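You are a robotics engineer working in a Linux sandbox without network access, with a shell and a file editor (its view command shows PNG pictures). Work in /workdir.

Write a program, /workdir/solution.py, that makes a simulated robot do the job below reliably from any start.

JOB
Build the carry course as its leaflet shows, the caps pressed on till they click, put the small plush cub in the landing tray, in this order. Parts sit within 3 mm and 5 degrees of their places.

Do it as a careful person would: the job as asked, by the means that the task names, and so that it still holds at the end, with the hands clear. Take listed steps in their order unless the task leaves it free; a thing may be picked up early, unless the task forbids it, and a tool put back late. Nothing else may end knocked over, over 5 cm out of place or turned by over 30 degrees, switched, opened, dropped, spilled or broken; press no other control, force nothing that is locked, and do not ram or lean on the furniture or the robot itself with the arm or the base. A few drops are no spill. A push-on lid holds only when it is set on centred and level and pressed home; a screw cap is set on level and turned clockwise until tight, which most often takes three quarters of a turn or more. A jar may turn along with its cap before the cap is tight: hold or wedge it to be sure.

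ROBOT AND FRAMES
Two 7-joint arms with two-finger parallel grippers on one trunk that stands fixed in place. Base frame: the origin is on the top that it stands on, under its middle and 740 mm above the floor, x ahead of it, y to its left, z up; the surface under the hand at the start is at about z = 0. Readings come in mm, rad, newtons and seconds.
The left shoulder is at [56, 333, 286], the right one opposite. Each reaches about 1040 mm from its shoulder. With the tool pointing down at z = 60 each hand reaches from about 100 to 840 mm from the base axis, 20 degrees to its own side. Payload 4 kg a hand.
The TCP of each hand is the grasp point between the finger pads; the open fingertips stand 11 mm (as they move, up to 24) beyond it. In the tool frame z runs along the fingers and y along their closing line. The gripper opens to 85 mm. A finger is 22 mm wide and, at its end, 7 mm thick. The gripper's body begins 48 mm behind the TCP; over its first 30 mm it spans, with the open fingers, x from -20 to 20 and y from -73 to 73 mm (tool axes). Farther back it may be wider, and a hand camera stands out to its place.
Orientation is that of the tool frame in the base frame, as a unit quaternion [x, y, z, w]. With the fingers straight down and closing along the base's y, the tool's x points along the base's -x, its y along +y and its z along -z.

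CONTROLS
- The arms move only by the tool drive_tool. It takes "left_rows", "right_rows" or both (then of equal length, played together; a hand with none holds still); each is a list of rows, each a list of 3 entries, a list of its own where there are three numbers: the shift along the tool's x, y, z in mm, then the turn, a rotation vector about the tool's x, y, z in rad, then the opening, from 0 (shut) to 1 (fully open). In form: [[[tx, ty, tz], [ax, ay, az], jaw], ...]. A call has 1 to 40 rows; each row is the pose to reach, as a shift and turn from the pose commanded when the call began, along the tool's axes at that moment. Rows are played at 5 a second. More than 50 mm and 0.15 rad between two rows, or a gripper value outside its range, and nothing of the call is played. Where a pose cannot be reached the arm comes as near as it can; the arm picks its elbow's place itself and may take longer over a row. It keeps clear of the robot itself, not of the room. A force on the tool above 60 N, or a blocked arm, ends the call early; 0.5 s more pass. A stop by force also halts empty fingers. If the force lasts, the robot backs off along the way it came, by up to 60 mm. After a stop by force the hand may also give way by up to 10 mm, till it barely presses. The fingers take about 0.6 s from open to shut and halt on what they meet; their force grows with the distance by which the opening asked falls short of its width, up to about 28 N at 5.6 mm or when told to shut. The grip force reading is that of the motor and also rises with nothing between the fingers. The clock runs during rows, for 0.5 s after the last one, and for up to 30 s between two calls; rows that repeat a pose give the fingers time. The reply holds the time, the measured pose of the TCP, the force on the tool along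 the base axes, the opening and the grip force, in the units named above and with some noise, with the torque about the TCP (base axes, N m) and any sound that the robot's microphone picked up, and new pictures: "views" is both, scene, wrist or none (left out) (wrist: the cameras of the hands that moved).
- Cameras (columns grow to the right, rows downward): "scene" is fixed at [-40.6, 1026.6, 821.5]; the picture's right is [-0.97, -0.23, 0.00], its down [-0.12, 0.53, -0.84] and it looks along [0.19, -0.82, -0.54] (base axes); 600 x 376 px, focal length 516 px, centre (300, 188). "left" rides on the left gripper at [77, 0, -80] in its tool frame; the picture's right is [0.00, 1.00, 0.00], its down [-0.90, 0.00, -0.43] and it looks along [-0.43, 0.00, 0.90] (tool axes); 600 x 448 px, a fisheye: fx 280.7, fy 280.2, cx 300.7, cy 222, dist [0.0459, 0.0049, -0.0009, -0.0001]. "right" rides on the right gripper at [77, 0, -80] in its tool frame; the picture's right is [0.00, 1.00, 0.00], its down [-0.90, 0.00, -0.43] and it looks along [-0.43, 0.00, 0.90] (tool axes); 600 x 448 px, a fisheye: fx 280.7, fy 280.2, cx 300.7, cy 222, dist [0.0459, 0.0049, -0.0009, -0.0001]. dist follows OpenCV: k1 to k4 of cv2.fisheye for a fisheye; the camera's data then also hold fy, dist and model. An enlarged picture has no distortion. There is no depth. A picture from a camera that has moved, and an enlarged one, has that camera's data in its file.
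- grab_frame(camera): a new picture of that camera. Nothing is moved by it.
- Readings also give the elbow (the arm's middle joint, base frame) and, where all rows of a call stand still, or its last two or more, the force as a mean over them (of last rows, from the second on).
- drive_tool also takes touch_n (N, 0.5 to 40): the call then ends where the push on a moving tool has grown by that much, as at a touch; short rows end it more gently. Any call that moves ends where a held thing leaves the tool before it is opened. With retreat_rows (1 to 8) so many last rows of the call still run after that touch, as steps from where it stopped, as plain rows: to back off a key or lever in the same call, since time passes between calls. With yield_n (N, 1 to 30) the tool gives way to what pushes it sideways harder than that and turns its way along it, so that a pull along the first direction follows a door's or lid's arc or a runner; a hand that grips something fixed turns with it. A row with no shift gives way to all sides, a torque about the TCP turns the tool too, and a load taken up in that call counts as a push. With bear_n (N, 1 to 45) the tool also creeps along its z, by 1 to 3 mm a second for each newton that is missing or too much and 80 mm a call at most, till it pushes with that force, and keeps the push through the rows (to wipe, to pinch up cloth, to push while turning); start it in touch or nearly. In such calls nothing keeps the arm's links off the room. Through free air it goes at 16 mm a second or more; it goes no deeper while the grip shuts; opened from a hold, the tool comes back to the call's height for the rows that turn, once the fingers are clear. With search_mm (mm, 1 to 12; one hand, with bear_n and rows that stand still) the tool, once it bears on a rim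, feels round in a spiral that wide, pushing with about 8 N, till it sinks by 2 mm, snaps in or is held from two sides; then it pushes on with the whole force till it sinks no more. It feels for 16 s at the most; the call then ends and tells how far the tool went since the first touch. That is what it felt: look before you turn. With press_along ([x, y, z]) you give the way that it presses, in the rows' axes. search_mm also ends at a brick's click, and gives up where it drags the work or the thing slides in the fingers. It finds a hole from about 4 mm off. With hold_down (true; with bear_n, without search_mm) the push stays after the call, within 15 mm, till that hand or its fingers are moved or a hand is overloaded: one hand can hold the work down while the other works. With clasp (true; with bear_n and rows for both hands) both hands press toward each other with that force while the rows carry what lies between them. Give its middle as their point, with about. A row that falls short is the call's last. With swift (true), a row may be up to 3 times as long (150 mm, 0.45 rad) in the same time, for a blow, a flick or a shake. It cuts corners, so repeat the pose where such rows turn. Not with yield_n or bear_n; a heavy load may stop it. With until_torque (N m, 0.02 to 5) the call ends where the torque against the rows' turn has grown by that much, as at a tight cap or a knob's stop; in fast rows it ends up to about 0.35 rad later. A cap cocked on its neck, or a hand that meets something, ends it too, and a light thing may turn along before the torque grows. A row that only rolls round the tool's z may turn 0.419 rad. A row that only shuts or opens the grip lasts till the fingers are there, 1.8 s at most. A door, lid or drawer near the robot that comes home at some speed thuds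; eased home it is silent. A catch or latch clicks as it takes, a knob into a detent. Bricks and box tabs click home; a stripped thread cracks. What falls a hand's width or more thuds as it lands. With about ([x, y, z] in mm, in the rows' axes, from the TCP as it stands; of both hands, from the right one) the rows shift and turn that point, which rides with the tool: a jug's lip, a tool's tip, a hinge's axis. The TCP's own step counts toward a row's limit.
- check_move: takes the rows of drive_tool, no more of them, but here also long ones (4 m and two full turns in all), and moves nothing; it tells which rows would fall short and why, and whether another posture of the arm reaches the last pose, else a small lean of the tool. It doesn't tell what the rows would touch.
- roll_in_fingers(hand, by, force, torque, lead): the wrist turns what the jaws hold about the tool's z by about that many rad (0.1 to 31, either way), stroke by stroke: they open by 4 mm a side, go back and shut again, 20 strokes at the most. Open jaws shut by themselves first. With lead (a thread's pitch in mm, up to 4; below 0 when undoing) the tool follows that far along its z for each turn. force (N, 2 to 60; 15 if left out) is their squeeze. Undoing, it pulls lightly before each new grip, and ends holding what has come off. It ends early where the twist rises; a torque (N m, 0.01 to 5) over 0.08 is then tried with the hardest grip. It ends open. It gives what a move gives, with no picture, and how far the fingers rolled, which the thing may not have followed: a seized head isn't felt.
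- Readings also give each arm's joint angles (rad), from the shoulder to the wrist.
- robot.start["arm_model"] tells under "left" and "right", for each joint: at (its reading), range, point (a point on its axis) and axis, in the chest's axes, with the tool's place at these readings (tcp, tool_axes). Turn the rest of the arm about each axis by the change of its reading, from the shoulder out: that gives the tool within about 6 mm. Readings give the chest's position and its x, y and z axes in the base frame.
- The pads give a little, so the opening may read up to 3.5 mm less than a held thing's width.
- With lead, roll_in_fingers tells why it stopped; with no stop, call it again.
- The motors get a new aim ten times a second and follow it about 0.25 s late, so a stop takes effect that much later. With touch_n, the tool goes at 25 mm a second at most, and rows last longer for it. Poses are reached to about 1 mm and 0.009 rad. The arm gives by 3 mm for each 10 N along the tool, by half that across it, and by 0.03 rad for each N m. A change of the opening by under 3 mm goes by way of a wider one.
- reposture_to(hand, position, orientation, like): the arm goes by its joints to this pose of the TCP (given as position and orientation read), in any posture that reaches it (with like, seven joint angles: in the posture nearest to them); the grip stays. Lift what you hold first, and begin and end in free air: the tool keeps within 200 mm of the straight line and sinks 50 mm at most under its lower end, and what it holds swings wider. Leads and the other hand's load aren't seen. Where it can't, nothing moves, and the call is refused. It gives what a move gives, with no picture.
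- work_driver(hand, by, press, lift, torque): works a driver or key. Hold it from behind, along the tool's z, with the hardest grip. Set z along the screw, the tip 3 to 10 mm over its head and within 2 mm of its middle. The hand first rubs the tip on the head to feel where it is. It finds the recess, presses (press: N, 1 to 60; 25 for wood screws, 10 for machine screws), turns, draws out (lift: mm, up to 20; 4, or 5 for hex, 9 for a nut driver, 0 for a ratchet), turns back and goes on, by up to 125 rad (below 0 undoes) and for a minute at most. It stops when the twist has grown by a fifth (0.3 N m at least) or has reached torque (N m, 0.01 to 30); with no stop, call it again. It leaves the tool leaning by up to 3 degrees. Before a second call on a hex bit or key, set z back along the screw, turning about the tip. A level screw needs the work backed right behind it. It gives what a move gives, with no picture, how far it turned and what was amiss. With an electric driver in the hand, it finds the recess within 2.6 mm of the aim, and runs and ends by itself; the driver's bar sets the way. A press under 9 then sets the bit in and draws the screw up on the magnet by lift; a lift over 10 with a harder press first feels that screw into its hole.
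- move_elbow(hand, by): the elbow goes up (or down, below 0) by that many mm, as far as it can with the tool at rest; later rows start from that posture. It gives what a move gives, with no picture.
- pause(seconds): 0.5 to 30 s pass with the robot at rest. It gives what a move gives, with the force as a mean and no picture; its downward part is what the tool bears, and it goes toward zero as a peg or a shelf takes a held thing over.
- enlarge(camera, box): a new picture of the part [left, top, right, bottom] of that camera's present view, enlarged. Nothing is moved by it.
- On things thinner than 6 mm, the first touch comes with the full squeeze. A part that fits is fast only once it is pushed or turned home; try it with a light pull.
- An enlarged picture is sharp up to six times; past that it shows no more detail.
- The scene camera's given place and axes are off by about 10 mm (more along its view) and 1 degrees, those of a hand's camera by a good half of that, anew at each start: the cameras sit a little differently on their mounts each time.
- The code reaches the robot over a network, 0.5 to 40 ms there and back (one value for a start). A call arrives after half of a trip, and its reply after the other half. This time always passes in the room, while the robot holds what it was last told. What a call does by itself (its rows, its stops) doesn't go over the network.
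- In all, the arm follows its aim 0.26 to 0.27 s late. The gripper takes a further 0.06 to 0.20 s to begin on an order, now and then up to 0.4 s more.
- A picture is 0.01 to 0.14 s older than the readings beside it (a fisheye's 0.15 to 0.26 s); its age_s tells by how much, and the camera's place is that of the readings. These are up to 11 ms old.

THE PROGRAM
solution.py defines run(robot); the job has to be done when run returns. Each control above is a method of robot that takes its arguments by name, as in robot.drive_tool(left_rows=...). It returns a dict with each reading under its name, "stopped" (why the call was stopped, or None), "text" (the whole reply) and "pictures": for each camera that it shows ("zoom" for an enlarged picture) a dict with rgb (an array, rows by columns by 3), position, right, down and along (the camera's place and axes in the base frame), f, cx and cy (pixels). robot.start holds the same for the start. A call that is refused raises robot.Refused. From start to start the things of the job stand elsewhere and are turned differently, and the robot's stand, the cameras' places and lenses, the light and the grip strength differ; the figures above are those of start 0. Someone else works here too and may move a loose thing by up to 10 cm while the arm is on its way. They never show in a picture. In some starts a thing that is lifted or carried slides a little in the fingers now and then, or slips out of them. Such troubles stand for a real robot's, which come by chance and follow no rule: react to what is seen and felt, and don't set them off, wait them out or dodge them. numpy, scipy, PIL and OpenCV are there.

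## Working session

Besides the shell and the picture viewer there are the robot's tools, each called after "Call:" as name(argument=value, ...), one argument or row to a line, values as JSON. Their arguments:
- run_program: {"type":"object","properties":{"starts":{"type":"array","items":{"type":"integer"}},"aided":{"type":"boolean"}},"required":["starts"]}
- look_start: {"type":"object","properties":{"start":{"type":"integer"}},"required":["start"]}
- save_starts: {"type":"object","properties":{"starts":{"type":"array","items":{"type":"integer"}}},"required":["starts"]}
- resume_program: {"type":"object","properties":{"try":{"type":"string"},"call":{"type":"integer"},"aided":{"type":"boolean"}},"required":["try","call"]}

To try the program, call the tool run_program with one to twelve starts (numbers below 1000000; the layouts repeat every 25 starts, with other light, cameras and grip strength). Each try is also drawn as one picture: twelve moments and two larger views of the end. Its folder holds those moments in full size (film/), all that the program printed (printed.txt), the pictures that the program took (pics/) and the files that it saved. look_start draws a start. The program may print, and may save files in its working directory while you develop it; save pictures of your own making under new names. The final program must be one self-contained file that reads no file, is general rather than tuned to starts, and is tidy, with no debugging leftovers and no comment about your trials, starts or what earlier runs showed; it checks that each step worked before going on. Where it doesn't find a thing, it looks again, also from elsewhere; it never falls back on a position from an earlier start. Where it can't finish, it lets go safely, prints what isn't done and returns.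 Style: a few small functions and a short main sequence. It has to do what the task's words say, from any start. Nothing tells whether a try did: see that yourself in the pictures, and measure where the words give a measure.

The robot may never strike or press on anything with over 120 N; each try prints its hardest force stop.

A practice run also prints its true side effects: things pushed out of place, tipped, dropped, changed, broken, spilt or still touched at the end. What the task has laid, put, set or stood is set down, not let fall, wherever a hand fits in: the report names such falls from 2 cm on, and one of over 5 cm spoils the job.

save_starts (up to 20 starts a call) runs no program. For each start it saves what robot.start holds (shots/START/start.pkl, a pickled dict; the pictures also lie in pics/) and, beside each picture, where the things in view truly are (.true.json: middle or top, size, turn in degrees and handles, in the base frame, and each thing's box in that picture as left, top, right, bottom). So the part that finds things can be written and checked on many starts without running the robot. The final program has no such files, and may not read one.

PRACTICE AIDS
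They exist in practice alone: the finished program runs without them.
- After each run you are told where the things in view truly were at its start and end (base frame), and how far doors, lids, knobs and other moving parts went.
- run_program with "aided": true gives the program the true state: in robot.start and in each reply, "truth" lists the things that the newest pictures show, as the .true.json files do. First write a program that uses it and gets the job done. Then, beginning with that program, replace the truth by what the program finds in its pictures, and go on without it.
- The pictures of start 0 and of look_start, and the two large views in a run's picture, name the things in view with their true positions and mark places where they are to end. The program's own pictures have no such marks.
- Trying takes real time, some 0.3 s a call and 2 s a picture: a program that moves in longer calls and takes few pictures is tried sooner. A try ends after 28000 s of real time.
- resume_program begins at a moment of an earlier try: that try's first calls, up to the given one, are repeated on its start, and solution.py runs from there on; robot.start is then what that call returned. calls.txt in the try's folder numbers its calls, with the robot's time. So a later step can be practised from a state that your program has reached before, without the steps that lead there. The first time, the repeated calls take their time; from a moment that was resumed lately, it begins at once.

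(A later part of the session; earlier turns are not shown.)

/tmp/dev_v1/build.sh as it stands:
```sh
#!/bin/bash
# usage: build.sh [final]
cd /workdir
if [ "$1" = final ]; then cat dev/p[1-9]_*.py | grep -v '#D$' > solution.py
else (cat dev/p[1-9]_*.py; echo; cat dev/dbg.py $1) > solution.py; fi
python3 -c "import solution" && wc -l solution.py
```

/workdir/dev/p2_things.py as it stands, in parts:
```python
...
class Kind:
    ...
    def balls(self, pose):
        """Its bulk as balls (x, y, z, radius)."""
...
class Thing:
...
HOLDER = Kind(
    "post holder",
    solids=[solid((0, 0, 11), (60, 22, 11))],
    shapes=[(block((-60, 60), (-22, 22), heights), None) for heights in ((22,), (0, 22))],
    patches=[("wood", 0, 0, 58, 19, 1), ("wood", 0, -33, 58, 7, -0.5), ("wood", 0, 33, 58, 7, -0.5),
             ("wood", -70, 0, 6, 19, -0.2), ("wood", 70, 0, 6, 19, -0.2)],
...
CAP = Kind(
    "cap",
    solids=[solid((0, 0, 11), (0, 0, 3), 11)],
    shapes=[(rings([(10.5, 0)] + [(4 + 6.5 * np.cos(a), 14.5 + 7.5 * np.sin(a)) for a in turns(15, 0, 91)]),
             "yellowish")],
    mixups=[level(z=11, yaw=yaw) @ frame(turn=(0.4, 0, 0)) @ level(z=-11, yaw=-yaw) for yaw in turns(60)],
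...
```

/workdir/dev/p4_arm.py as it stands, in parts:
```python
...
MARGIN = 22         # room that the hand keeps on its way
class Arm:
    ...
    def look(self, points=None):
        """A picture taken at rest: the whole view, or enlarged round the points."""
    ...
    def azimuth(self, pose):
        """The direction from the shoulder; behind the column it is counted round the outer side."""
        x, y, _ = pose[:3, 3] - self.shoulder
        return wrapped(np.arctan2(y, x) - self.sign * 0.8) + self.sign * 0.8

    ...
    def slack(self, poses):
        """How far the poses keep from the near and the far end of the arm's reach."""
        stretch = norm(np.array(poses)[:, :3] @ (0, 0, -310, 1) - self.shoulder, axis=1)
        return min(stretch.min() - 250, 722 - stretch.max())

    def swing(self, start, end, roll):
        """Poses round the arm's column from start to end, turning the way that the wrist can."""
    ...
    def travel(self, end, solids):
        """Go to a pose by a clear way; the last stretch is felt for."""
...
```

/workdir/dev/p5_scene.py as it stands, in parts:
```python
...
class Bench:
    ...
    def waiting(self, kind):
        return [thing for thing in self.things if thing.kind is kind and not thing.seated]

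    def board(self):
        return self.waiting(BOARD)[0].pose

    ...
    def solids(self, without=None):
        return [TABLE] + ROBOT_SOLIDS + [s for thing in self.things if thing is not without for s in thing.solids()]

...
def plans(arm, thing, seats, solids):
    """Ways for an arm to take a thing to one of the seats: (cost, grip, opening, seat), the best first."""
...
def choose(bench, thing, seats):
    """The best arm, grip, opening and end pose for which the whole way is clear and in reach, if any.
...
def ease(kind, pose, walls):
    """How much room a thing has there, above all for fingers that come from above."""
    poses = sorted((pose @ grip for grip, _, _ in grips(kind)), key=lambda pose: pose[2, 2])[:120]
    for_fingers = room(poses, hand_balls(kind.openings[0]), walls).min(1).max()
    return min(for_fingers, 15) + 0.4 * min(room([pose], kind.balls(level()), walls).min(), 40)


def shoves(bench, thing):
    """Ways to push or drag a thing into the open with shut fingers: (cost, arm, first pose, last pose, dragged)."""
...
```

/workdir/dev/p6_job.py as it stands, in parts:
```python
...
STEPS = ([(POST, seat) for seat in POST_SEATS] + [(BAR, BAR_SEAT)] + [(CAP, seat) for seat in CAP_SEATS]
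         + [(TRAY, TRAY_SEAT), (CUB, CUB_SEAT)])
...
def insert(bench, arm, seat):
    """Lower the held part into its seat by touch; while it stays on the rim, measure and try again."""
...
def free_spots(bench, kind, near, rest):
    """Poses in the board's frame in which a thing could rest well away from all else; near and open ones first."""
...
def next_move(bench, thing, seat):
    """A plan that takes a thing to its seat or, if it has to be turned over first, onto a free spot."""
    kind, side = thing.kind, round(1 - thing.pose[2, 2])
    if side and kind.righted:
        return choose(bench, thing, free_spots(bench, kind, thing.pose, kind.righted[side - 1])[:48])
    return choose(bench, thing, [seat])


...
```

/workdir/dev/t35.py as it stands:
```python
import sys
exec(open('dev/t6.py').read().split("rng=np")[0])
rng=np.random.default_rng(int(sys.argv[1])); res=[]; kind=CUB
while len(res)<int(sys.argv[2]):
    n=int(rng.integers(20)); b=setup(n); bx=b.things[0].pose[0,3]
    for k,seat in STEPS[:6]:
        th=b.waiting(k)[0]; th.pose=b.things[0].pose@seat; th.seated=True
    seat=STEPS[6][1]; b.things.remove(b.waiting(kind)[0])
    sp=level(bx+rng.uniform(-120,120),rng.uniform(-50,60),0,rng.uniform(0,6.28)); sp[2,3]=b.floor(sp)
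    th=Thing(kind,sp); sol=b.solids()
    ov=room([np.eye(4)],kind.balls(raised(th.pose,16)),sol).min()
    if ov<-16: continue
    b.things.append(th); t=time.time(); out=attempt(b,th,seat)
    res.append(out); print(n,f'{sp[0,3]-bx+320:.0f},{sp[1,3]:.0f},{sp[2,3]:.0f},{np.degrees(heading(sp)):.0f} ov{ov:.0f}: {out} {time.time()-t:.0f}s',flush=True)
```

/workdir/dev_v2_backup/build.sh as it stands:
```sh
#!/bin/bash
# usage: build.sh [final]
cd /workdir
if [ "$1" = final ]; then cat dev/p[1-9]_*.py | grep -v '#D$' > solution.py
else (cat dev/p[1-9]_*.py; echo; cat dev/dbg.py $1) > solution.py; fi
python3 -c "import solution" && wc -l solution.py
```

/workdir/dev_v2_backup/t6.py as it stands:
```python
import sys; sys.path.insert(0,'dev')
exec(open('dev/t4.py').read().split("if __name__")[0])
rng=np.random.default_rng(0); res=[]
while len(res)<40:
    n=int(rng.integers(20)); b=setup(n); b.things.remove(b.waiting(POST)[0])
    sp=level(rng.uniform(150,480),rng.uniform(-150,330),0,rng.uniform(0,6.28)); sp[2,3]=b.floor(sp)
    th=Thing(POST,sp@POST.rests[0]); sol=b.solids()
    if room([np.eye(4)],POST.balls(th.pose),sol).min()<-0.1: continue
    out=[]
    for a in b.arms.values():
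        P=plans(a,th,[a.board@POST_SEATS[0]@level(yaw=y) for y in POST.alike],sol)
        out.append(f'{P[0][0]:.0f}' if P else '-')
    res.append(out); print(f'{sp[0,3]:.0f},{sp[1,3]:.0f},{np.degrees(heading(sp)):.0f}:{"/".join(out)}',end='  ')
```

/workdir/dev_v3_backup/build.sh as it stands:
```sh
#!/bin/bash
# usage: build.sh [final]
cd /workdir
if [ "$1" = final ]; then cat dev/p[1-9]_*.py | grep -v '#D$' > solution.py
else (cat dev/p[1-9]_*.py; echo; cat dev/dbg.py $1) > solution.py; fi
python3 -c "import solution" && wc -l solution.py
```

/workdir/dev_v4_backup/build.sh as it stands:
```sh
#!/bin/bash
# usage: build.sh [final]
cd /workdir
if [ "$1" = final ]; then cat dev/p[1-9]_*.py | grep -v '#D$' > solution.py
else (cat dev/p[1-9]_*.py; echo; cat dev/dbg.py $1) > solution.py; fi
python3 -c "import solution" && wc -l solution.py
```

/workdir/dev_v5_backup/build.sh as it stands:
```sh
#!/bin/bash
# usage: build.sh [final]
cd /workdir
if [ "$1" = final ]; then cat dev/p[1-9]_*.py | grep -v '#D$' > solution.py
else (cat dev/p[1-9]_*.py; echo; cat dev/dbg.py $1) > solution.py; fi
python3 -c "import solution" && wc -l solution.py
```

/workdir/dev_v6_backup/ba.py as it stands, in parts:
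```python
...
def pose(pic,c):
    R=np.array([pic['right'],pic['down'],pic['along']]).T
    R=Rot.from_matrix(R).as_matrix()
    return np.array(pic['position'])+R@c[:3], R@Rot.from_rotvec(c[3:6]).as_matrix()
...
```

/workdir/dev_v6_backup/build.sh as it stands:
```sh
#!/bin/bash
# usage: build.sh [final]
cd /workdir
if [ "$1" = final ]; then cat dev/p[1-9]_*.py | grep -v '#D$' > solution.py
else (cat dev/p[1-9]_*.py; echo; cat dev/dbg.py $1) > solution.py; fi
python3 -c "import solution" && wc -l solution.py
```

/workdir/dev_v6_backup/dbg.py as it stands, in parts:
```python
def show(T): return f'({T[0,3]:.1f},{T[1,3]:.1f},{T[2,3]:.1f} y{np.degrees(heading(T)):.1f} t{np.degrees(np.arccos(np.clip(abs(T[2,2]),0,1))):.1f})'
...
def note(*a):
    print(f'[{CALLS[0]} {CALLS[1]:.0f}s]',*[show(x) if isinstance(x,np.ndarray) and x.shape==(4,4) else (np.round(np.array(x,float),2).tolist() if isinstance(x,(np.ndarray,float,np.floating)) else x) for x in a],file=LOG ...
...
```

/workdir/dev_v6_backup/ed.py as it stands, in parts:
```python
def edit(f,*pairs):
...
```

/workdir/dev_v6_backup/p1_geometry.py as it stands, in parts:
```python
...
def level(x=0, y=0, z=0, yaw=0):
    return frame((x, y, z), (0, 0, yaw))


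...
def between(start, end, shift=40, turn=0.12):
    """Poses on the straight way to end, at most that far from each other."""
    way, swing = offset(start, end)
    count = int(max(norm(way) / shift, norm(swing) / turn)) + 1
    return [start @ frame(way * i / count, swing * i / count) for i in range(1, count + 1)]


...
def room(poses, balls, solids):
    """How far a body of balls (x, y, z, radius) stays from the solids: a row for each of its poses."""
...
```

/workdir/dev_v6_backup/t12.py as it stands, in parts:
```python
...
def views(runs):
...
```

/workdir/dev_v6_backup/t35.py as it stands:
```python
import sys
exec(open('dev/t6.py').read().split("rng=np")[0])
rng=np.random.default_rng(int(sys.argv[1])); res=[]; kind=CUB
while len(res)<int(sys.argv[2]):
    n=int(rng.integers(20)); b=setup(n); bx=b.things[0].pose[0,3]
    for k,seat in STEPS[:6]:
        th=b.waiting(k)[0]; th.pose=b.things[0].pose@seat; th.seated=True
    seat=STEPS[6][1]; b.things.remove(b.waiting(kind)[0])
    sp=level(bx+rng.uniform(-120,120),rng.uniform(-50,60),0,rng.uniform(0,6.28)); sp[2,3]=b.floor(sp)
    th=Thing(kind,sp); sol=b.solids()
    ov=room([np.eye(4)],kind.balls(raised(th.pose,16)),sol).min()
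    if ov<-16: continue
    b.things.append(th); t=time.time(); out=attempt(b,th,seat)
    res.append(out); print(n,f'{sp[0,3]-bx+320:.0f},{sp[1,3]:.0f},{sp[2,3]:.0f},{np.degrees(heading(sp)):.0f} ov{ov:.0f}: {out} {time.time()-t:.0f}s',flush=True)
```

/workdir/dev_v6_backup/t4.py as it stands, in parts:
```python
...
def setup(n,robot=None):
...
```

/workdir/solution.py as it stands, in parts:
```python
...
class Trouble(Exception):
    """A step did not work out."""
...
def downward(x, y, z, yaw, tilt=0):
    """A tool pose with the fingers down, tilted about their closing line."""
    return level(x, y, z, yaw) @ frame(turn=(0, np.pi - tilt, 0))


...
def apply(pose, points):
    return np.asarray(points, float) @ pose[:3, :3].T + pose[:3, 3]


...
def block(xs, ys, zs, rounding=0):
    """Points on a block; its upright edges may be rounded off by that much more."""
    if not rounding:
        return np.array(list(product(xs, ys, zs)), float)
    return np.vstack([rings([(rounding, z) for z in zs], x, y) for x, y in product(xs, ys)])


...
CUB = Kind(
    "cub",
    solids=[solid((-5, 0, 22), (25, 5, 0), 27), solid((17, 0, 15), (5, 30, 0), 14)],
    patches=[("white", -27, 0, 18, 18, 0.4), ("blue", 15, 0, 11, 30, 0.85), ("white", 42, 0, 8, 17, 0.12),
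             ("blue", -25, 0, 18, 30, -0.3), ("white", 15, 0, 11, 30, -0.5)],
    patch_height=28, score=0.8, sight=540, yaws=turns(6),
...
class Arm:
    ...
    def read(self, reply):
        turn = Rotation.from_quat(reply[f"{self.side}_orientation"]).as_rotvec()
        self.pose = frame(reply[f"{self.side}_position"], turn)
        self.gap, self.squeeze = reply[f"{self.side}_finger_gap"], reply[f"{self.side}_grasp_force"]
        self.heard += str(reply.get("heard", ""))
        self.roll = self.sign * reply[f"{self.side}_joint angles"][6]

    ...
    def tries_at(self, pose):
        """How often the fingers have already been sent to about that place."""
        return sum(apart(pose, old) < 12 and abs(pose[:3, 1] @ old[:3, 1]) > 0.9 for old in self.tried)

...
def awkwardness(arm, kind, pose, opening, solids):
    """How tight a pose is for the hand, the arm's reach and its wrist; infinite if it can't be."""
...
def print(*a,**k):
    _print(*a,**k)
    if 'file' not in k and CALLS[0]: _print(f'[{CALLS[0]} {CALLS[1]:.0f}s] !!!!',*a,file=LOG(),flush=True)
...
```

```bash
cd /workdir; python3 - <<'E'
import sys; sys.path.insert(0,'dev'); from ed import edit
edit('p6_','''    rest = min(thing.kind.rests, key=lambda rest: abs(rest[2, 2] - thing.pose[2, 2]))
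    spots = free_spots(bench, thing.kind, thing.pose, rest)[:80]
    if not choose(bench, thing, spots):
        return None
    useful = (spot for spot in spots if next_move(bench, Thing(thing.kind, bench.board() @ spot), seat))
    return next(filter(None, (choose(bench, thing, [spot]) for spot in useful)), None)
''','''    kind, solids = thing.kind, bench.solids(without=thing)
    if not any(plans(arm, thing, [thing.pose], solids) for arm in bench.arms.values()):
        return None
    rest = min(kind.rests, key=lambda rest: abs(rest[2, 2] - thing.pose[2, 2]))
    useful = (spot for spot in free_spots(bench, kind, thing.pose, rest)[:80]
              if next_move(bench, Thing(kind, bench.board() @ spot), seat))
    return next(filter(None, (choose(bench, thing, [spot]) for spot in islice(useful, 30))), None)
''')
edit('p4_','''            route = between(start, first) + self.swing(first, last, roll) + between(last, end)
''','''            rise = between(start, first)
            route = rise + self.swing(first, last, roll) + between(last, end)
''',
'''            needed = np.minimum((ends + 0.25 * away).min(1) - 3, MARGIN)
            if self.slack(route) > 0 and (room(route, balls, solids).min(1) > needed).all():
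                yield route
''','''            clear = room(route, balls, solids).min(1) > np.minimum((ends + 0.25 * away).min(1) - 3, MARGIN)
            if not clear[:len(rise)].all():
                return
            if clear.all() and self.slack(route) > 0:
                yield route
''')
E
dev/build.sh; (timeout 560 python3 dev/t35.py 1 16 > v/t35.txt 2>&1 &) ; timeout 560 python3 dev/t6.py 3 14 bar cap 2>&1 | tail -15; cat v/t35.txt
```

```text
1389 solution.py
16 r1 275,36,16,-151: turn l t35/35 136,-70 > detour l t43/43 169,-120 > turn l t35/49 130,-180 > direct l0.0) 26s
0 r1 309,-3,16,57: push 0,-32 t37.2 > turn l t35/35 140,-174 > detour l t43/43 191,-120 > detour l t12/12 141,-180 > turn l t49/35 130,-60 > direct l12.0) 127s
8 r2 335,29,16,-16: push 8,30 t37.2 > push 35,35 t37.2 > turn r t23/49 240,300 > direct r12.0) 11s
15 r2 345,24,16,105: detour r t37/37 476,50 > turn r t23/49 240,300 > direct r12.0) 26s
18 r1 400,-24,16,113: detour l t35/35 470,-60 > turn l t35/35 136,-70 > detour l t43/43 169,-120 > turn l t35/49 130,-180 > direct l0.0) 60s
0 r10 334,-3,16,-82: push 0,-32 t37.2 > turn r t49/35 130,60 > direct r12.0) 9s
9 r1 355,-15,16,33: NONE 82s
12 r10 393,-35,16,-133: push 48,13 t37.2 > turn l t48/38 470,60 > direct l0.0) 11s
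4 r2 361,27,16,79: push -30,8 t37.2 > detour r t23/23 124,50 > turn r t37/35 130,180 > direct r0.0) 18s
7 r10 347,22,16,-65: push -13,-48 t37.2 > detour l t35/35 124,-110 > turn l t35/49 130,60 > direct r12.0) 19s
18 r2 364,45,16,37: turn l t37/35 470,120 > direct l0.0) 3s
11 r10 302,-2,16,53: push 0,32 t37.2 > NONE 7s
4 r10 285,45,16,99: push 27,-16 t37.2 > push 13,-13 t37.2 > push -5,-17 t17.2 > detour r t43/43 141,-180 > turn l t49/35 130,-60 > direct l12.0) 112s
9 428,-34,0,-19 ov-9: detour r t24/24 260,-360 > direct l12.0) 8s
8 329,-14,16,-76 ov-11: push 0,50 t17.2 > detour r t24/24 130,120 > direct r0.0) 98s
1 316,58,16,-14 ov11: detour r t12/12 130,120 > direct r0.0) 5s
14 433,7,0,42 ov-9: detour r t24/24 360,-360 > direct r0.0) 6s
3 350,35,16,-139 ov-3: detour r t24/24 30,180 > direct r0.0) 6s
18 215,21,0,-53 ov-8: detour r t12/12 130,-120 > direct l0.0) 6s
4 262,42,16,-177 ov-7: detour r t24/24 130,120 > direct r0.0) 5s
11 323,33,16,53 ov5: drag 7,27 t17.2 > detour r t12/12 130,120 > direct r0.0) 14s
10 364,37,16,69 ov-14: drag -7,27 t17.2 > detour r t12/12 130,120 > direct r0.0) 19s
4 407,46,16,170 ov-1: direct l46.0) 2s
14 353,39,16,-13 ov-11: direct l46.0) 1s
17 316,48,16,152 ov11: detour r t24/24 130,120 > direct r0.0) 8s
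9 398,47,16,-122 ov-4: detour r t12/12 30,180 > direct r0.0) 5s
17 215,41,0,59 ov-5: direct r36.0) 1s
16 290,-15,16,-111 ov-12: push 0,50 t17.2 > detour r t24/24 130,120 > direct r0.0) 103s
7 408,20,16,-68 ov-15: direct l24.0) 2s
```

```bash
cd /workdir; python3 - <<'E'
import sys; sys.path.insert(0,'dev'); from ed import edit
edit('p5_',
'''    shares = (0.3, 0.5, 0.73) * int(top - bottom < 70) + (1,) * int(top - bottom < 20 or kind is CUB)   # of its height
''','''    shares = (0.3, 0.5, 0.73, 1) if top - bottom < 70 else ()       # of its height; by its top it is dragged
''',
'''            tight = max(awkwardness(arm, kind, pose, 0, solids) for pose in (first, last))
            yield tight + 8 * share + 20 * norm(lean) + 12 * arm.tries_at(first) - gain, arm, first, last, share == 1''',
'''            tight = max(awkwardness(arm, kind, pose, 0, solids) for pose in (first, last))
            unsure = 8 * share + 25 * (share * (top - bottom) > 20 and share == 1) + 12 * arm.tries_at(first)
            yield tight + unsure + 20 * norm(lean) - gain, arm, first, last, share == 1''')
edit('p5_','25 * (share * (top - bottom) > 20 and share == 1)','25 * (share == 1 and top - bottom > 20)')
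E
cat runs/*/printed.txt | grep -E "^Stopped|FAILED|Error" | cut -c1-150 | sort | uniq -c | sort -rn; echo; cat runs/03[01]*/printed.txt | sort | uniq -c | sort -rn; dev/build.sh final; awk 'length>120{print FILENAME":"FNR": "length}' solution.py; python3 -m pyflakes solution.py 2>&1 | head; python3 - <<'E'
import re,ast,collections
s=open('/workdir/solution.py').read(); t=ast.parse(s)
names=[n.name for n in ast.walk(t) if isinstance(n,(ast.FunctionDef,ast.ClassDef))]+[x.id for n in t.body if isinstance(n,ast.Assign) for y in n.targets for x in ast.walk(y) if isinstance(x,ast.Name)]
print([n for n in names if len(re.findall(r'\b'+n+r'\b',s))<2])
print(sorted([(n.end_lineno-n.lineno+1,n.name) for n in ast.walk(t) if isinstance(n,ast.FunctionDef)])[-12:], len([n for n in ast.walk(t) if isinstance(n,ast.FunctionDef)]))
E
```

```text
     11 FAILED the cub could not be put in its place
      5 Stopped: the post could not be put in its place. Not done: post
      4 Stopped: the cap could not be put in its place. Not done: cap, tray, cub
      2 Stopped: the post could not be put in its place. Not done: post, post, crossbar, cap, cap, tray, cub
      2 Stopped: no hand can get at the cap. Not done: cap, cap, tray, cub
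      2 FAILED the post was not found
      2 FAILED the crossbar could not be put in its place
      1 Stopped: the right arm did not get through. Not done: post, post, crossbar, cap, cap, tray, cub
      1 Stopped: the post was not found. Not done: post, post, crossbar, cap, cap, tray, cub
      1 Stopped: the post could not be put in its place. Not done: post, crossbar, cap, cap, tray, cub
      1 Stopped: the left arm did not get through: None. Not done: post, crossbar, cap, cap, tray, cub
      1 Stopped: the cub was not found. Not done: cub
      1 Stopped: the crossbar could not be put in its place. Not done: crossbar, cap, cap, tray, cub
      1 Stopped: no hand can get at the cub. Not done: cub
      1 Stopped: no hand can get at the crossbar. Not done: crossbar, cap, cap, tray, cub
      1 IndexError: list index out of range
      1 FAILED the tray was not found
      1 FAILED the cub was not found
      1 FAILED the cap was not found
      1 FAILED the cap could not be put in its place

     24 The course is built and the cub lies in the tray.
     12 the cap is no longer where it was; trying again
      6 the post is not in the fingers; trying again
      4 the cap is not in the fingers; trying again
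      3 the crossbar is not in the fingers; trying again
      2 the tray is not in the fingers; trying again
      2 the crossbar is no longer where it was; trying again
      1 the left arm finds no clear way; trying again
      1 the fingers met something on their way to the crossbar; trying again
      1 the cap does not sit in its place; trying again
1330 solution.py
python3.13: No module named pyflakes
['run']
[(17, 'go_high'), (17, 'insert'), (17, 'likeness'), (19, 'choose'), (19, 'grasp'), (19, 'run'), (20, 'let_go'), (21, 'shoves'), (23, 'shove'), (26, 'edges'), (26, 'install'), (38, 'fit')] 116
```

```bash
cd /workdir; grep -l -E "right arm did not get through\. Not|IndexError|left arm did not get through: None" runs/*/printed.txt; for f in $(grep -l -E "right arm did not get through\. Not" runs/*/printed.txt); do tail -5 $(dirname $f)/calls.txt; tail -5 $(dirname $f)/log.txt | cut -c1-200; done; grep -h calibrated runs/03*/log.txt | awk '{print $10}' | sort -n | head -5;  grep -h calibrated runs/03*/log.txt | head -3
```

```text
runs/009_start4/printed.txt
runs/013_start5/printed.txt
runs/018_start27/printed.txt
84 114.1 s drive_tool
85 114.1 s check_move
86 115.7 s drive_tool
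87 117.1 s drive_tool
88 120.0 s reposture_to
[81 110s] measure post (399.4,257.3,4.0 y90.1 t0.0) -> (399.6,257.2,4.0 y90.1 t0.0) 0.84
[82 111s] gripped (401.3,257.4,102.5 y90.0 t0.2) 15.9 36.1 -1.65
[83 113s] !!!! the post is not in the fingers; trying again
[84 114s]    drive right {} [290.2, -480.3, 350.1] F [-0.4, 0.5, 0.4] gap 85.2 row 1 (left hand): the held thing left the tool; the commanded pose i 
[84 114s] !!!! Stopped: the right arm did not get through. Not done: post, post, crossbar, cap, cap, tray, cub
-8.4,
-7.17,
-6.96,
-6.04,
-5.82,
[30 46s] calibrated right (320.5,0.2,0.0 y0.1 t0.0) 0.91 [-2.86, 1.24, 4.46, -5.56, -6.76, -4.81, -7.4] [1.41, 1.47, 1.46]
[62 91s] calibrated left (320.1,0.7,0.0 y-0.1 t0.0) 0.9 [-1.67, 0.47, 4.39, -8.89, -0.31, 2.27, -3.15] [1.43, 1.49, 1.5]
[26 45s] calibrated right (319.9,-0.7,0.0 y-0.1 t0.0) 0.92 [5.49, 2.34, 10.46, -5.44, -5.39, 5.75, -2.83] [1.29, 1.37, 1.43]
```

```bash
cd /workdir; python3 - <<'E'
import sys; sys.path.insert(0,'dev'); from ed import edit
edit('p5_',
'''        arm.travel(downward(*spot[:2, 3], height, arm.azimuth(spot) + np.pi + turn * arm.sign), bench.solids())
        views.append(arm.look(apply(spot, block((-90, 90), (-90, 90), (16,)))))
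''','''        with suppress(Trouble):     # one of them may be left out
            arm.travel(downward(*spot[:2, 3], height, arm.azimuth(spot) + np.pi + turn * arm.sign), bench.solids())
            views.append(arm.look(apply(spot, block((-90, 90), (-90, 90), (16,)))))
''',
'''    if share < 0.7:
        raise Trouble(f"the {arm.side} camera''','''    if share < 0.7 or len(views) < 3:
        raise Trouble(f"the {arm.side} camera''')
edit('p4_',
'''        self.read(self.robot.reposture_to(hand=self.side, position=pose[:3, 3].tolist(), like=like,
                                          orientation=Rotation.from_matrix(pose[:3, :3]).as_quat().tolist()))
        self.aim = pose
''','''        try:
            self.read(self.robot.reposture_to(hand=self.side, position=pose[:3, 3].tolist(), like=like,
                                              orientation=Rotation.from_matrix(pose[:3, :3]).as_quat().tolist()))
            self.aim = pose
        except self.robot.Refused:
            self.travel(pose, solids)
''')
E
tail -c 100 dev/p4_arm.py | cat -A | tail -4; tail -c 50 dev/p5_scene.py | cat -A; head -3 dev/p6_job.py; head -3 dev/p5_scene.py; dev/build.sh; grep -n -B3 "^# ------" solution.py | cut -c1-60
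```

```text
        except self.robot.Refused:$
            self.travel(pose, solids)$
$
$
* norm(lean) - gain, arm, first, last, share == 1$
# ---------------------------------------------------------------------------- the job

IN_FINGERS = (1, 0.3, 4, 0.02, 0.04, 0.01)      # how far a guess at a held part may be off, in the tool's axes
# ---------------------------------------------------------------------------- finding things

# High places to look from: side, x, y and heading.
1394 solution.py
24-    """The fingers found no room beside a thing."""
25-
26-
27:# -------------------------------------------------------
--
106-    return (distance - balls[:, 3]).min(2) - radii
107-
108-
109:# ------------------------------------------------------
--
349-
350-
351-
352:# ------------------------------------------------------
--
590-    return max(fits, key=lambda found: (found[1] + 0.04 
591-
592-
593:# ------------------------------------------------------
--
777-            self.travel(pose, solids)
778-
779-
780:# ------------------------------------------------------
--
962-    board.pose = arm.board
963-
964-
965:# ------------------------------------------------------
--
1081-            tight = max(awkwardness(arm, kind, pose, 0,
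1082-            unsure = 8 * share + 25 * (share == 1 and t
1083-            yield tight + unsure + 20 * norm(lean) - ga
1084:# -----------------------------------------------------
```

```bash
cd /workdir; python3 - <<'E'
import glob
fs=sorted(glob.glob('dev/p[1-9]_*.py'))
for f in fs:
    s=open(f).read().rstrip('\n')+('\n' if f==fs[-1] else '\n\n\n'); open(f,'w').write(s)
E
dev/build.sh final; grep -n -E "note\(|Spy|#D" solution.py
```

```text
1335 solution.py
```

Call:
run_program(
  starts=[309,311,303,300],
)

```text
start 309: the program ran to its end; ended at 602 s after 412 calls; force stops 0; side effects: none; picture: runs/034_start309/film.png
truly, at the start (base frame, mm): hurdle post middle [300.0, 322.0, 69.0], turned -90.0 degrees; hurdle post middle [300.0, 258.0, 69.0], turned -90.0 degrees; striped crossbar middle [343.0, 286.0, 6.0], turned 174.0 degrees; landing tray middle [253.0, -417.0, 17.0], turned -17.0 degrees; post cap middle [390.0, 98.0, 11.0], turned -23.0 degrees; post cap middle [-21.0, 306.0, 11.0], turned -90.0 degrees; small plush cub middle [220.0, 122.0, 36.0]; landing tray top [253.0, -417.0, 4.0], turned -17.0 degrees; course leaflet middle [527.0, -64.0, 133.0], turned -90.0 degrees; black lab book middle [530.0, 340.0, 7.0], turned -87.0 degrees
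truly, at the end (base frame, mm): hurdle post middle [162.0, 0.0, 81.0], turned -120.0 degrees; hurdle post middle [278.0, 0.0, 81.0], turned -60.0 degrees; striped crossbar middle [220.0, 0.0, 127.0], turned 90.0 degrees; landing tray middle [220.0, -125.0, 33.0], turned -90.0 degrees; post cap middle [278.0, 0.0, 144.0], turned -24.0 degrees; post cap middle [162.0, 0.0, 144.0], turned -1.0 degrees; small plush cub middle [220.0, -122.0, 40.0]; landing tray top [220.0, -125.0, 20.0], turned -90.0 degrees; white lab book middle [530.0, -450.0, 7.0], turned -94.0 degrees; black lab book middle [530.0, 340.0, 7.0], turned -87.0 degrees
The course is built and the cub lies in the tray.

start 311: the program ran to its end; ended at 867 s after 594 calls; force stops 0; side effects: none; picture: runs/034_start311/film.png
truly, at the start (base frame, mm): hurdle post middle [400.0, 322.0, 69.0], turned -90.0 degrees; hurdle post middle [400.0, 258.0, 69.0], turned -90.0 degrees; striped crossbar middle [325.0, 306.0, 6.0], turned -173.0 degrees; landing tray middle [340.0, -381.0, 17.0], turned 150.0 degrees; post cap middle [398.0, 220.0, 12.0], turned 143.0 degrees; post cap middle [466.0, -28.0, 11.0], turned -55.0 degrees; small plush cub middle [320.0, 122.0, 36.0]; landing tray top [340.0, -381.0, 4.0], turned 150.0 degrees; course leaflet middle [639.0, -47.0, 133.0], turned -84.0 degrees; black lab book middle [630.0, 340.0, 7.0], turned -87.0 degrees
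truly, at the end (base frame, mm): hurdle post middle [262.0, 0.0, 81.0], turned -120.0 degrees; hurdle post middle [378.0, 0.0, 81.0], turned -60.0 degrees; striped crossbar middle [320.0, 0.0, 127.0], turned -90.0 degrees; landing tray middle [319.0, -126.0, 33.0], turned 90.0 degrees; post cap middle [262.0, 0.0, 144.0], turned -36.0 degrees; post cap middle [378.0, 0.0, 144.0], turned 35.0 degrees; small plush cub middle [320.0, -122.0, 40.0]; landing tray top [319.0, -126.0, 20.0], turned -90.0 degrees
no hand can get at the cap; trying again
no hand can get at the cap; trying again
no hand can get at the cap; trying again
no hand can get at the cap; trying again
no hand can get at the cap; trying again
The course is built and the cub lies in the tray.

start 303: the program ran to its end; ended at 581 s after 412 calls; force stops 0; side effects: none; picture: runs/034_start303/film.png
truly, at the start (base frame, mm): hurdle post middle [300.0, 322.0, 69.0], turned -90.0 degrees; hurdle post middle [300.0, 258.0, 69.0], turned -90.0 degrees; striped crossbar middle [191.0, 366.0, 6.0], turned 132.0 degrees; landing tray middle [258.0, -345.0, 17.0], turned 22.0 degrees; post cap middle [337.0, 372.0, 11.0], turned 62.0 degrees; post cap middle [44.0, 110.0, 11.0], turned 164.0 degrees; small plush cub middle [220.0, 122.0, 36.0]; landing tray top [258.0, -345.0, 4.0], turned 22.0 degrees; course leaflet middle [542.0, -23.0, 133.0], turned -81.0 degrees; black lab book middle [530.0, 340.0, 7.0], turned -87.0 degrees
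truly, at the end (base frame, mm): hurdle post middle [162.0, 0.0, 81.0], turned -120.0 degrees; hurdle post middle [278.0, -1.0, 81.0], turned -60.0 degrees; striped crossbar middle [219.0, 0.0, 127.0], turned 90.0 degrees; landing tray middle [219.0, -125.0, 33.0], turned -90.0 degrees; post cap middle [278.0, -1.0, 144.0], turned 2.0 degrees; post cap middle [162.0, 0.0, 144.0], turned -135.0 degrees; small plush cub middle [221.0, -121.0, 40.0]; landing tray top [219.0, -125.0, 20.0], turned -90.0 degrees; white lab book middle [530.0, -450.0, 7.0], turned -94.0 degrees; black lab book middle [530.0, 340.0, 7.0], turned -87.0 degrees
the crossbar is not in the fingers; trying again
the crossbar is not in the fingers; trying again
The course is built and the cub lies in the tray.

start 300: the program ran to its end; ended at 515 s after 365 calls; force stops 0; side effects: none; picture: runs/034_start300/film.png
truly, at the start (base frame, mm): hurdle post middle [400.0, 322.0, 69.0], turned -90.0 degrees; hurdle post middle [400.0, 258.0, 69.0], turned -90.0 degrees; striped crossbar middle [83.0, 141.0, 6.0], turned -121.0 degrees; landing tray middle [283.0, -396.0, 17.0], turned -174.0 degrees; post cap middle [297.0, 324.0, 11.0], turned -62.0 degrees; post cap middle [449.0, 69.0, 11.0], turned 142.0 degrees; small plush cub middle [320.0, 122.0, 36.0]; landing tray top [283.0, -396.0, 4.0], turned -174.0 degrees; course leaflet middle [601.0, -17.0, 133.0], turned -91.0 degrees; black lab book middle [630.0, 340.0, 7.0], turned -87.0 degrees
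truly, at the end (base frame, mm): hurdle post middle [262.0, 0.0, 81.0], turned -120.0 degrees; hurdle post middle [378.0, 0.0, 81.0], turned -60.0 degrees; striped crossbar middle [320.0, 0.0, 127.0], turned -90.0 degrees; landing tray middle [320.0, -125.0, 33.0], turned 90.0 degrees; post cap middle [262.0, 0.0, 144.0], turned -62.0 degrees; post cap middle [378.0, 0.0, 144.0], turned -157.0 degrees; small plush cub middle [320.0, -122.0, 40.0]; landing tray top [320.0, -125.0, 20.0], turned -90.0 degrees
the crossbar is no longer where it was; trying again
The course is built and the cub lies in the tray.
```

```bash
cd /workdir; wc -l solution.py; cat dev/p[1-9]_*.py | grep -v '#D$' | diff - solution.py && echo "solution.py = final build"; rm -rf dev_v7_backup; cp -r dev dev_v7_backup; for r in 031_start211 030_start211; do [ -d runs/$r ] && grep -E "shove|!!!!|offers|located cap|chosen" runs/$r/log.txt | cut -c1-170 | sed -n '/cap/,$p' | head -16; done; ls runs/034_start311/pics | wc -l
```

```text
1335 solution.py
solution.py = final build
[237 337s] located cap (398.1,220.3,2.8 y-0.0 t0.8) 0.83 (398.1,220.2,0.0 y-0.0 t0.0) 0.71
[237 337s] offers [('right', 0, None), ('left', 0, None)]
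[237 337s] shove -4.8 (371.1,220.2,41.4 y180.0 t0.0) (426.1,220.2,41.4 y180.0 t0.0) False
[261 380s] located cap (407.4,220.6,10.1 y-2.2 t89.8) 0.86 (407.5,220.5,10.5 y-1.4 t90.0) 0.81
[261 380s] offers [('right', 0, None), ('left', 0, None)]
[261 380s] shove -2.56 (388.5,213.1,41.8 y180.0 t17.2) (423.5,213.1,41.8 y180.0 t17.2) False
[289 435s] located cap (433.7,220.2,13.8 y4.2 t78.1) 0.98 (433.7,220.2,13.0 y4.2 t78.0) 0.99
[289 435s] offers [('right', 0, None), ('left', 0, None)]
[289 435s] offers [('right', 0, None), ('left', 4, 23.6)]
[290 435s] chosen left 23.61 (300.0,314.5,25.2 y89.9 t49.0) (308.3,365.2,29.5 y-150.1 t35.0) 27
[290 435s] offers [('right', 0, None), ('left', 0, None)]
[290 435s] offers [('right', 0, None), ('left', 0, None)]
[290 435s] offers [('right', 0, None), ('left', 0, None)]
[290 435s] offers [('right', 0, None), ('left', 0, None)]
[290 435s] offers [('right', 4, 23.8), ('left', 0, None)]
[294 448s] offers [('right', 0, None), ('left', 4, 23.5)]
222
```

View /workdir/runs/034_start311/film.png

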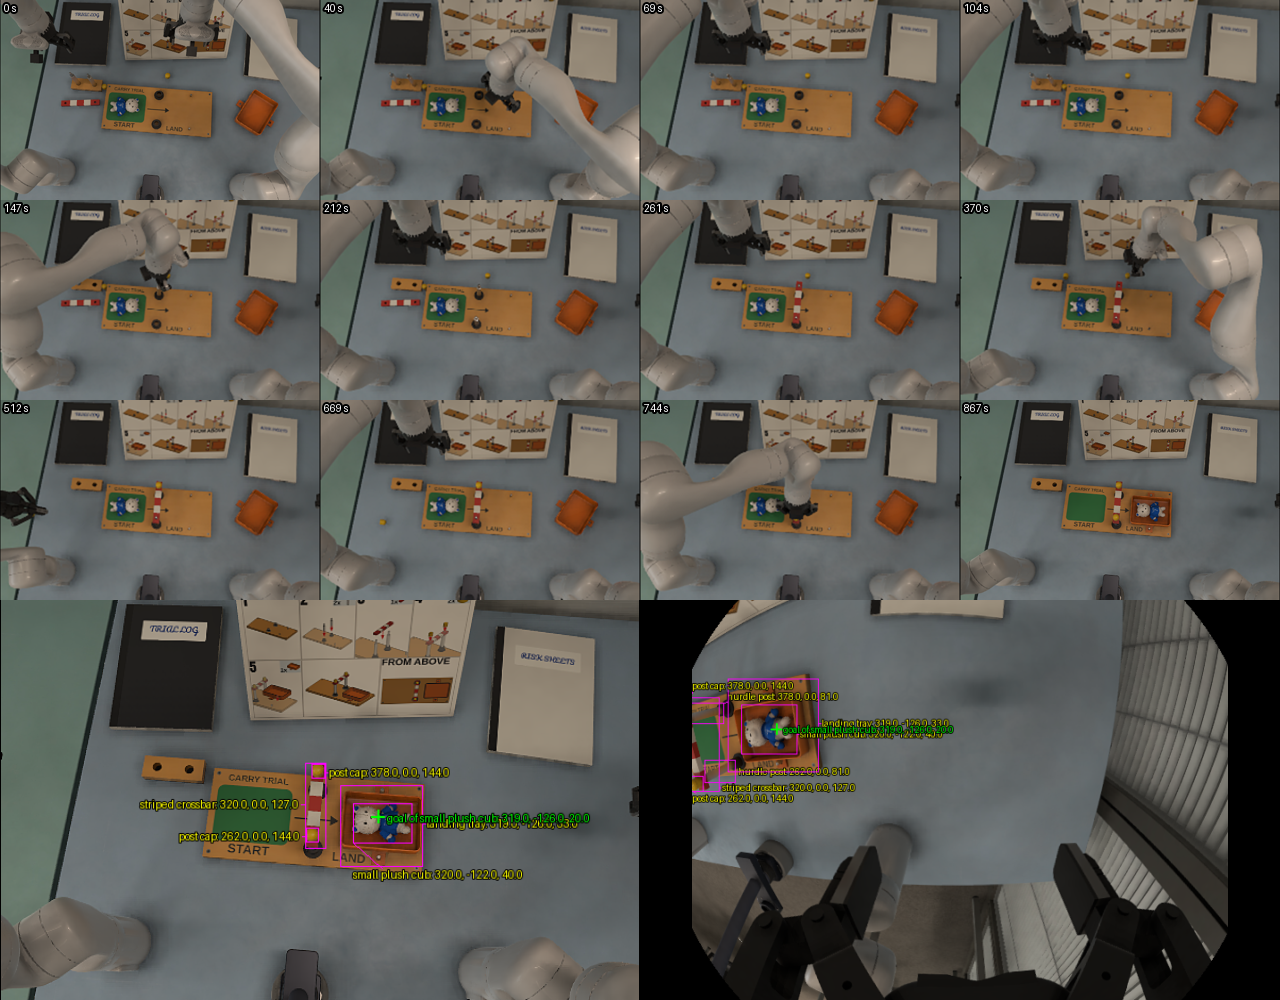

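```bash
cd /workdir; cat > dev/t37.py <<'E'
import sys; sys.path.insert(0,'dev')
exec(open('dev/t6.py').read().split("rng=np")[0])
rng=np.random.default_rng(0)
for i in range(int(sys.argv[1])):
    b=setup(11)
    for k,seat in STEPS[:4]:
        w=b.waiting(k); th=max(w,key=lambda t:t.pose[0,3]) if k is CAP else w[0]
        th.pose=b.things[0].pose@seat; th.seated=True
    th=b.waiting(CAP)[0]
    j=lambda s,a:level(*rng.normal(0,s,2),0,rng.normal(0,a))
    b.things[1].pose=b.things[1].pose@j(1,0.012); b.things[0].pose=b.things[0].pose@j(.4,.002)
    z=rng.choice([0,2.8]); th.pose=level(398.1,220.2,z)@j(.6,0)
    solids=b.solids(without=th); balls=CAP.balls(th.pose); bottom=(balls[:,2]-balls[:,3]).min()
    walls=[(p,h,r) for p,h,r in solids if p[2,3]+h[2]+r>bottom+5]
    way=[level(d) for d in np.linspace(0,50,6)]
    free=room(way,balls,walls).min(1); gain=[ease(CAP,level(d)@th.pose,walls)-ease(CAP,th.pose,walls) for d in (15,30,50)]
    t=time.time(); W=list(shoves(b,th)); ok=[w for w in W if w[0]<np.inf]
    best=min(ok,key=lambda w:w[0]) if ok else None
    print(show(th.pose),'free',free.round(1),'gain',np.round(gain,1),len(W),len(ok),best and (round(best[0],1),show(best[2]),(best[3]-best[2])[:2,3].round(),best[4]),f'{time.time()-t:.0f}s',flush=True)
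E
timeout 400 python3 dev/t37.py 16; grep -h -E "sight post holder" runs/03[01]*/log.txt | awk '{print $6,$7}' | head -24 | tr '\n' ' '
```

```text
(398.7,219.8,2.8 y-0.0 t0.0) free [-1.1 -1.1 -0.5  1.1  8.2 17.1] gain [ 0.2  2.3 23.3] 288 83 (np.float64(-9.9), '(371.7,219.8,44.2 y180.0 t0.0)', array([55.,  0.]), False) 1s
(397.8,220.0,2.8 y-0.0 t0.0) free [-1.6 -1.9 -2.2  0.5  8.6 17.9] gain [ 0.4  3.3 24.9] 0 0 None 1s
(397.7,219.6,2.8 y-0.0 t0.0) free [-1.6 -1.7  0.7  1.6  7.7 16.2] gain [ 0.2  2.  23.7] 288 84 (np.float64(-11.0), '(370.7,219.6,44.2 y180.0 t0.0)', array([55.,  0.]), False) 1s
(398.3,219.8,0.0 y-0.0 t0.0) free [-1.4 -1.4 -0.6  0.7  7.6 16.5] gain [ 0.2  1.9 23.6] 144 35 (np.float64(-4.8), '(371.3,219.8,41.4 y180.0 t0.0)', array([55.,  0.]), False) 1s
(397.9,221.1,2.8 y-0.0 t0.0) free [-1.3 -1.4 -1.6  1.5  9.6 18.8] gain [ 0.2  3.1 24.6] 288 82 (np.float64(-11.1), '(370.9,221.1,44.2 y180.0 t0.0)', array([55.,  0.]), False) 1s
(397.3,220.4,0.0 y-0.0 t0.0) free [-0.7 -0.7  0.4  2.1  9.  17.8] gain [ 0.2  1.3 23. ] 144 34 (np.float64(-5.0), '(370.3,220.4,41.4 y180.0 t0.0)', array([55.,  0.]), False) 1s
(398.3,220.0,2.8 y-0.0 t0.0) free [-0.8 -0.8 -0.5  0.9  7.8 16.7] gain [ 0.1  1.3 22.7] 144 40 (np.float64(-10.0), '(371.3,220.0,44.2 y180.0 t0.0)', array([55.,  0.]), False) 1s
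(397.7,221.3,2.8 y-0.0 t0.0) free [-1.  -1.2 -1.5  1.4  9.3 18.5] gain [ 0.4  3.2 24.2] 144 43 (np.float64(10.7), '(370.7,221.3,44.2 y180.0 t0.0)', array([35.,  0.]), False) 1s
(397.4,219.4,0.0 y-0.0 t0.0) free [-1.5 -1.5 -1.1  0.8  8.1 17.2] gain [ 0.1  1.  24.1] 144 35 (np.float64(-5.1), '(370.4,219.4,41.4 y180.0 t0.0)', array([55.,  0.]), False) 1s
(397.8,219.8,0.0 y-0.0 t0.0) free [-1.4 -1.4 -0.4  2.1  9.6 18.6] gain [ 0.1  2.  24.3] 144 35 (np.float64(-5.6), '(370.8,219.8,41.4 y180.0 t0.0)', array([55.,  0.]), False) 1s
(398.0,219.6,0.0 y-0.0 t0.0) free [-1.  -1.   0.3  2.1  9.1 17.9] gain [ 0.3  2.4 23.5] 288 74 (np.float64(-5.2), '(371.0,219.6,41.4 y180.0 t0.0)', array([55.,  0.]), False) 1s
(398.2,220.2,2.8 y-0.0 t0.0) free [-2.5 -2.4 -2.3 -0.9  6.4 15.5] gain [-0.2  2.8 24.5] 288 82 (np.float64(-7.6), '(371.2,220.2,44.2 y180.0 t0.0)', array([55.,  0.]), False) 1s
(398.6,220.2,2.8 y-0.0 t0.0) free [-1.3 -1.3 -0.3  0.9  7.4 16.1] gain [ 0.2  1.5 23.2] 144 39 (np.float64(-9.6), '(371.6,220.2,44.2 y180.0 t0.0)', array([55.,  0.]), False) 1s
(397.5,220.4,2.8 y-0.0 t0.0) free [-1.4 -1.6 -1.8 -0.2  7.2 16.3] gain [ 0.3  2.  23.9] 144 39 (np.float64(-10.0), '(370.5,220.4,44.2 y180.0 t0.0)', array([55.,  0.]), False) 1s
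(398.3,220.5,0.0 y-0.0 t0.0) free [-0.6 -0.6  0.1  1.4  8.1 16.9] gain [ 0.2  1.  22.8] 144 34 (np.float64(-4.6), '(371.3,220.5,41.4 y180.0 t0.0)', array([55.,  0.]), False) 1s
(398.7,220.0,2.8 y-0.0 t0.0) free [-0.8 -0.8 -0.7  1.6  9.1 18.2] gain [ 0.1  2.9 23.4] 288 82 (np.float64(-10.3), '(371.7,220.0,44.2 y180.0 t0.0)', array([55.,  0.]), False) 1s
(401.3,291.3,0.0 y89.9 (402.2,291.0,0.0 y89.9 (401.5,290.6,0.0 y90.1 (302.5,291.0,0.0 y89.9 (402.0,290.9,0.0 y90.0 (401.2,291.4,0.0 y90.2 (402.5,290.5,0.0 y89.8 (402.1,290.8,0.0 y90.2 (401.6,289.9,0.0 y89.9 (403.2,291.5,0.0 y90.0 (400.4,290.6,0.0 y89.9 (401.0,290.4,0.0 y89.9 (402.1,291.1,0.0 y89.8 (402.7,290.8,0.0 y89.8 (402.1,290.9,0.0 y90.0 (399.4,291.4,0.0 y90.5 (401.1,291.6,0.0 y90.3 (302.8,291.2,0.0 y90.0 (400.9,291.8,0.0 y90.0 (400.2,290.2,0.0 y90.2 (401.8,290.8,0.0 y90.3 (301.8,291.4,0.0 y89.8 (400.8,291.2,0.0 y90.2 (402.2,290.4,0.0 y90.1 
```

```bash
cd /workdir; python3 - <<'E'
import sys; sys.path.insert(0,'dev'); from ed import edit
edit('p2_','give: float = 0.5       #','give: float = 1.8       #')
E
cat > dev/x16.py <<'E'
_shove=shove
def shove(bench,thing):
    g=thing.kind.give; thing.kind.give=0.5
    n=sum(w[0]<np.inf for w in shoves(bench,thing)); thing.kind.give=g
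    note('SHOVEWAYS tight',n,'wide',sum(w[0]<np.inf for w in shoves(bench,thing)),thing.pose,bench.waiting(HOLDER)[0].pose,bench.board())
    return _shove(bench,thing)
E
timeout 200 python3 dev/t37.py 6 | cut -c1-200; dev/build.sh dev/x16.py
```

```text
(398.7,219.8,2.8 y-0.0 t0.0) free [-1.1 -1.1 -0.5  1.1  8.2 17.1] gain [ 0.2  2.3 23.3] 288 83 (np.float64(-9.9), '(371.7,219.8,44.2 y180.0 t0.0)', array([55.,  0.]), False) 1s
(397.8,220.0,2.8 y-0.0 t0.0) free [-1.6 -1.9 -2.2  0.5  8.6 17.9] gain [ 0.4  3.3 24.9] 432 107 (np.float64(-10.4), '(370.8,220.0,44.2 y180.0 t0.0)', array([55.,  0.]), False) 1s
(397.7,219.6,2.8 y-0.0 t0.0) free [-1.6 -1.7  0.7  1.6  7.7 16.2] gain [ 0.2  2.  23.7] 288 84 (np.float64(-11.0), '(370.7,219.6,44.2 y180.0 t0.0)', array([55.,  0.]), False) 1s
(398.3,219.8,0.0 y-0.0 t0.0) free [-1.4 -1.4 -0.6  0.7  7.6 16.5] gain [ 0.2  1.9 23.6] 144 35 (np.float64(-4.8), '(371.3,219.8,41.4 y180.0 t0.0)', array([55.,  0.]), False) 1s
(397.9,221.1,2.8 y-0.0 t0.0) free [-1.3 -1.4 -1.6  1.5  9.6 18.8] gain [ 0.2  3.1 24.6] 288 82 (np.float64(-11.1), '(370.9,221.1,44.2 y180.0 t0.0)', array([55.,  0.]), False) 1s
(397.3,220.4,0.0 y-0.0 t0.0) free [-0.7 -0.7  0.4  2.1  9.  17.8] gain [ 0.2  1.3 23. ] 144 34 (np.float64(-5.0), '(370.3,220.4,41.4 y180.0 t0.0)', array([55.,  0.]), False) 1s
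1401 solution.py
```

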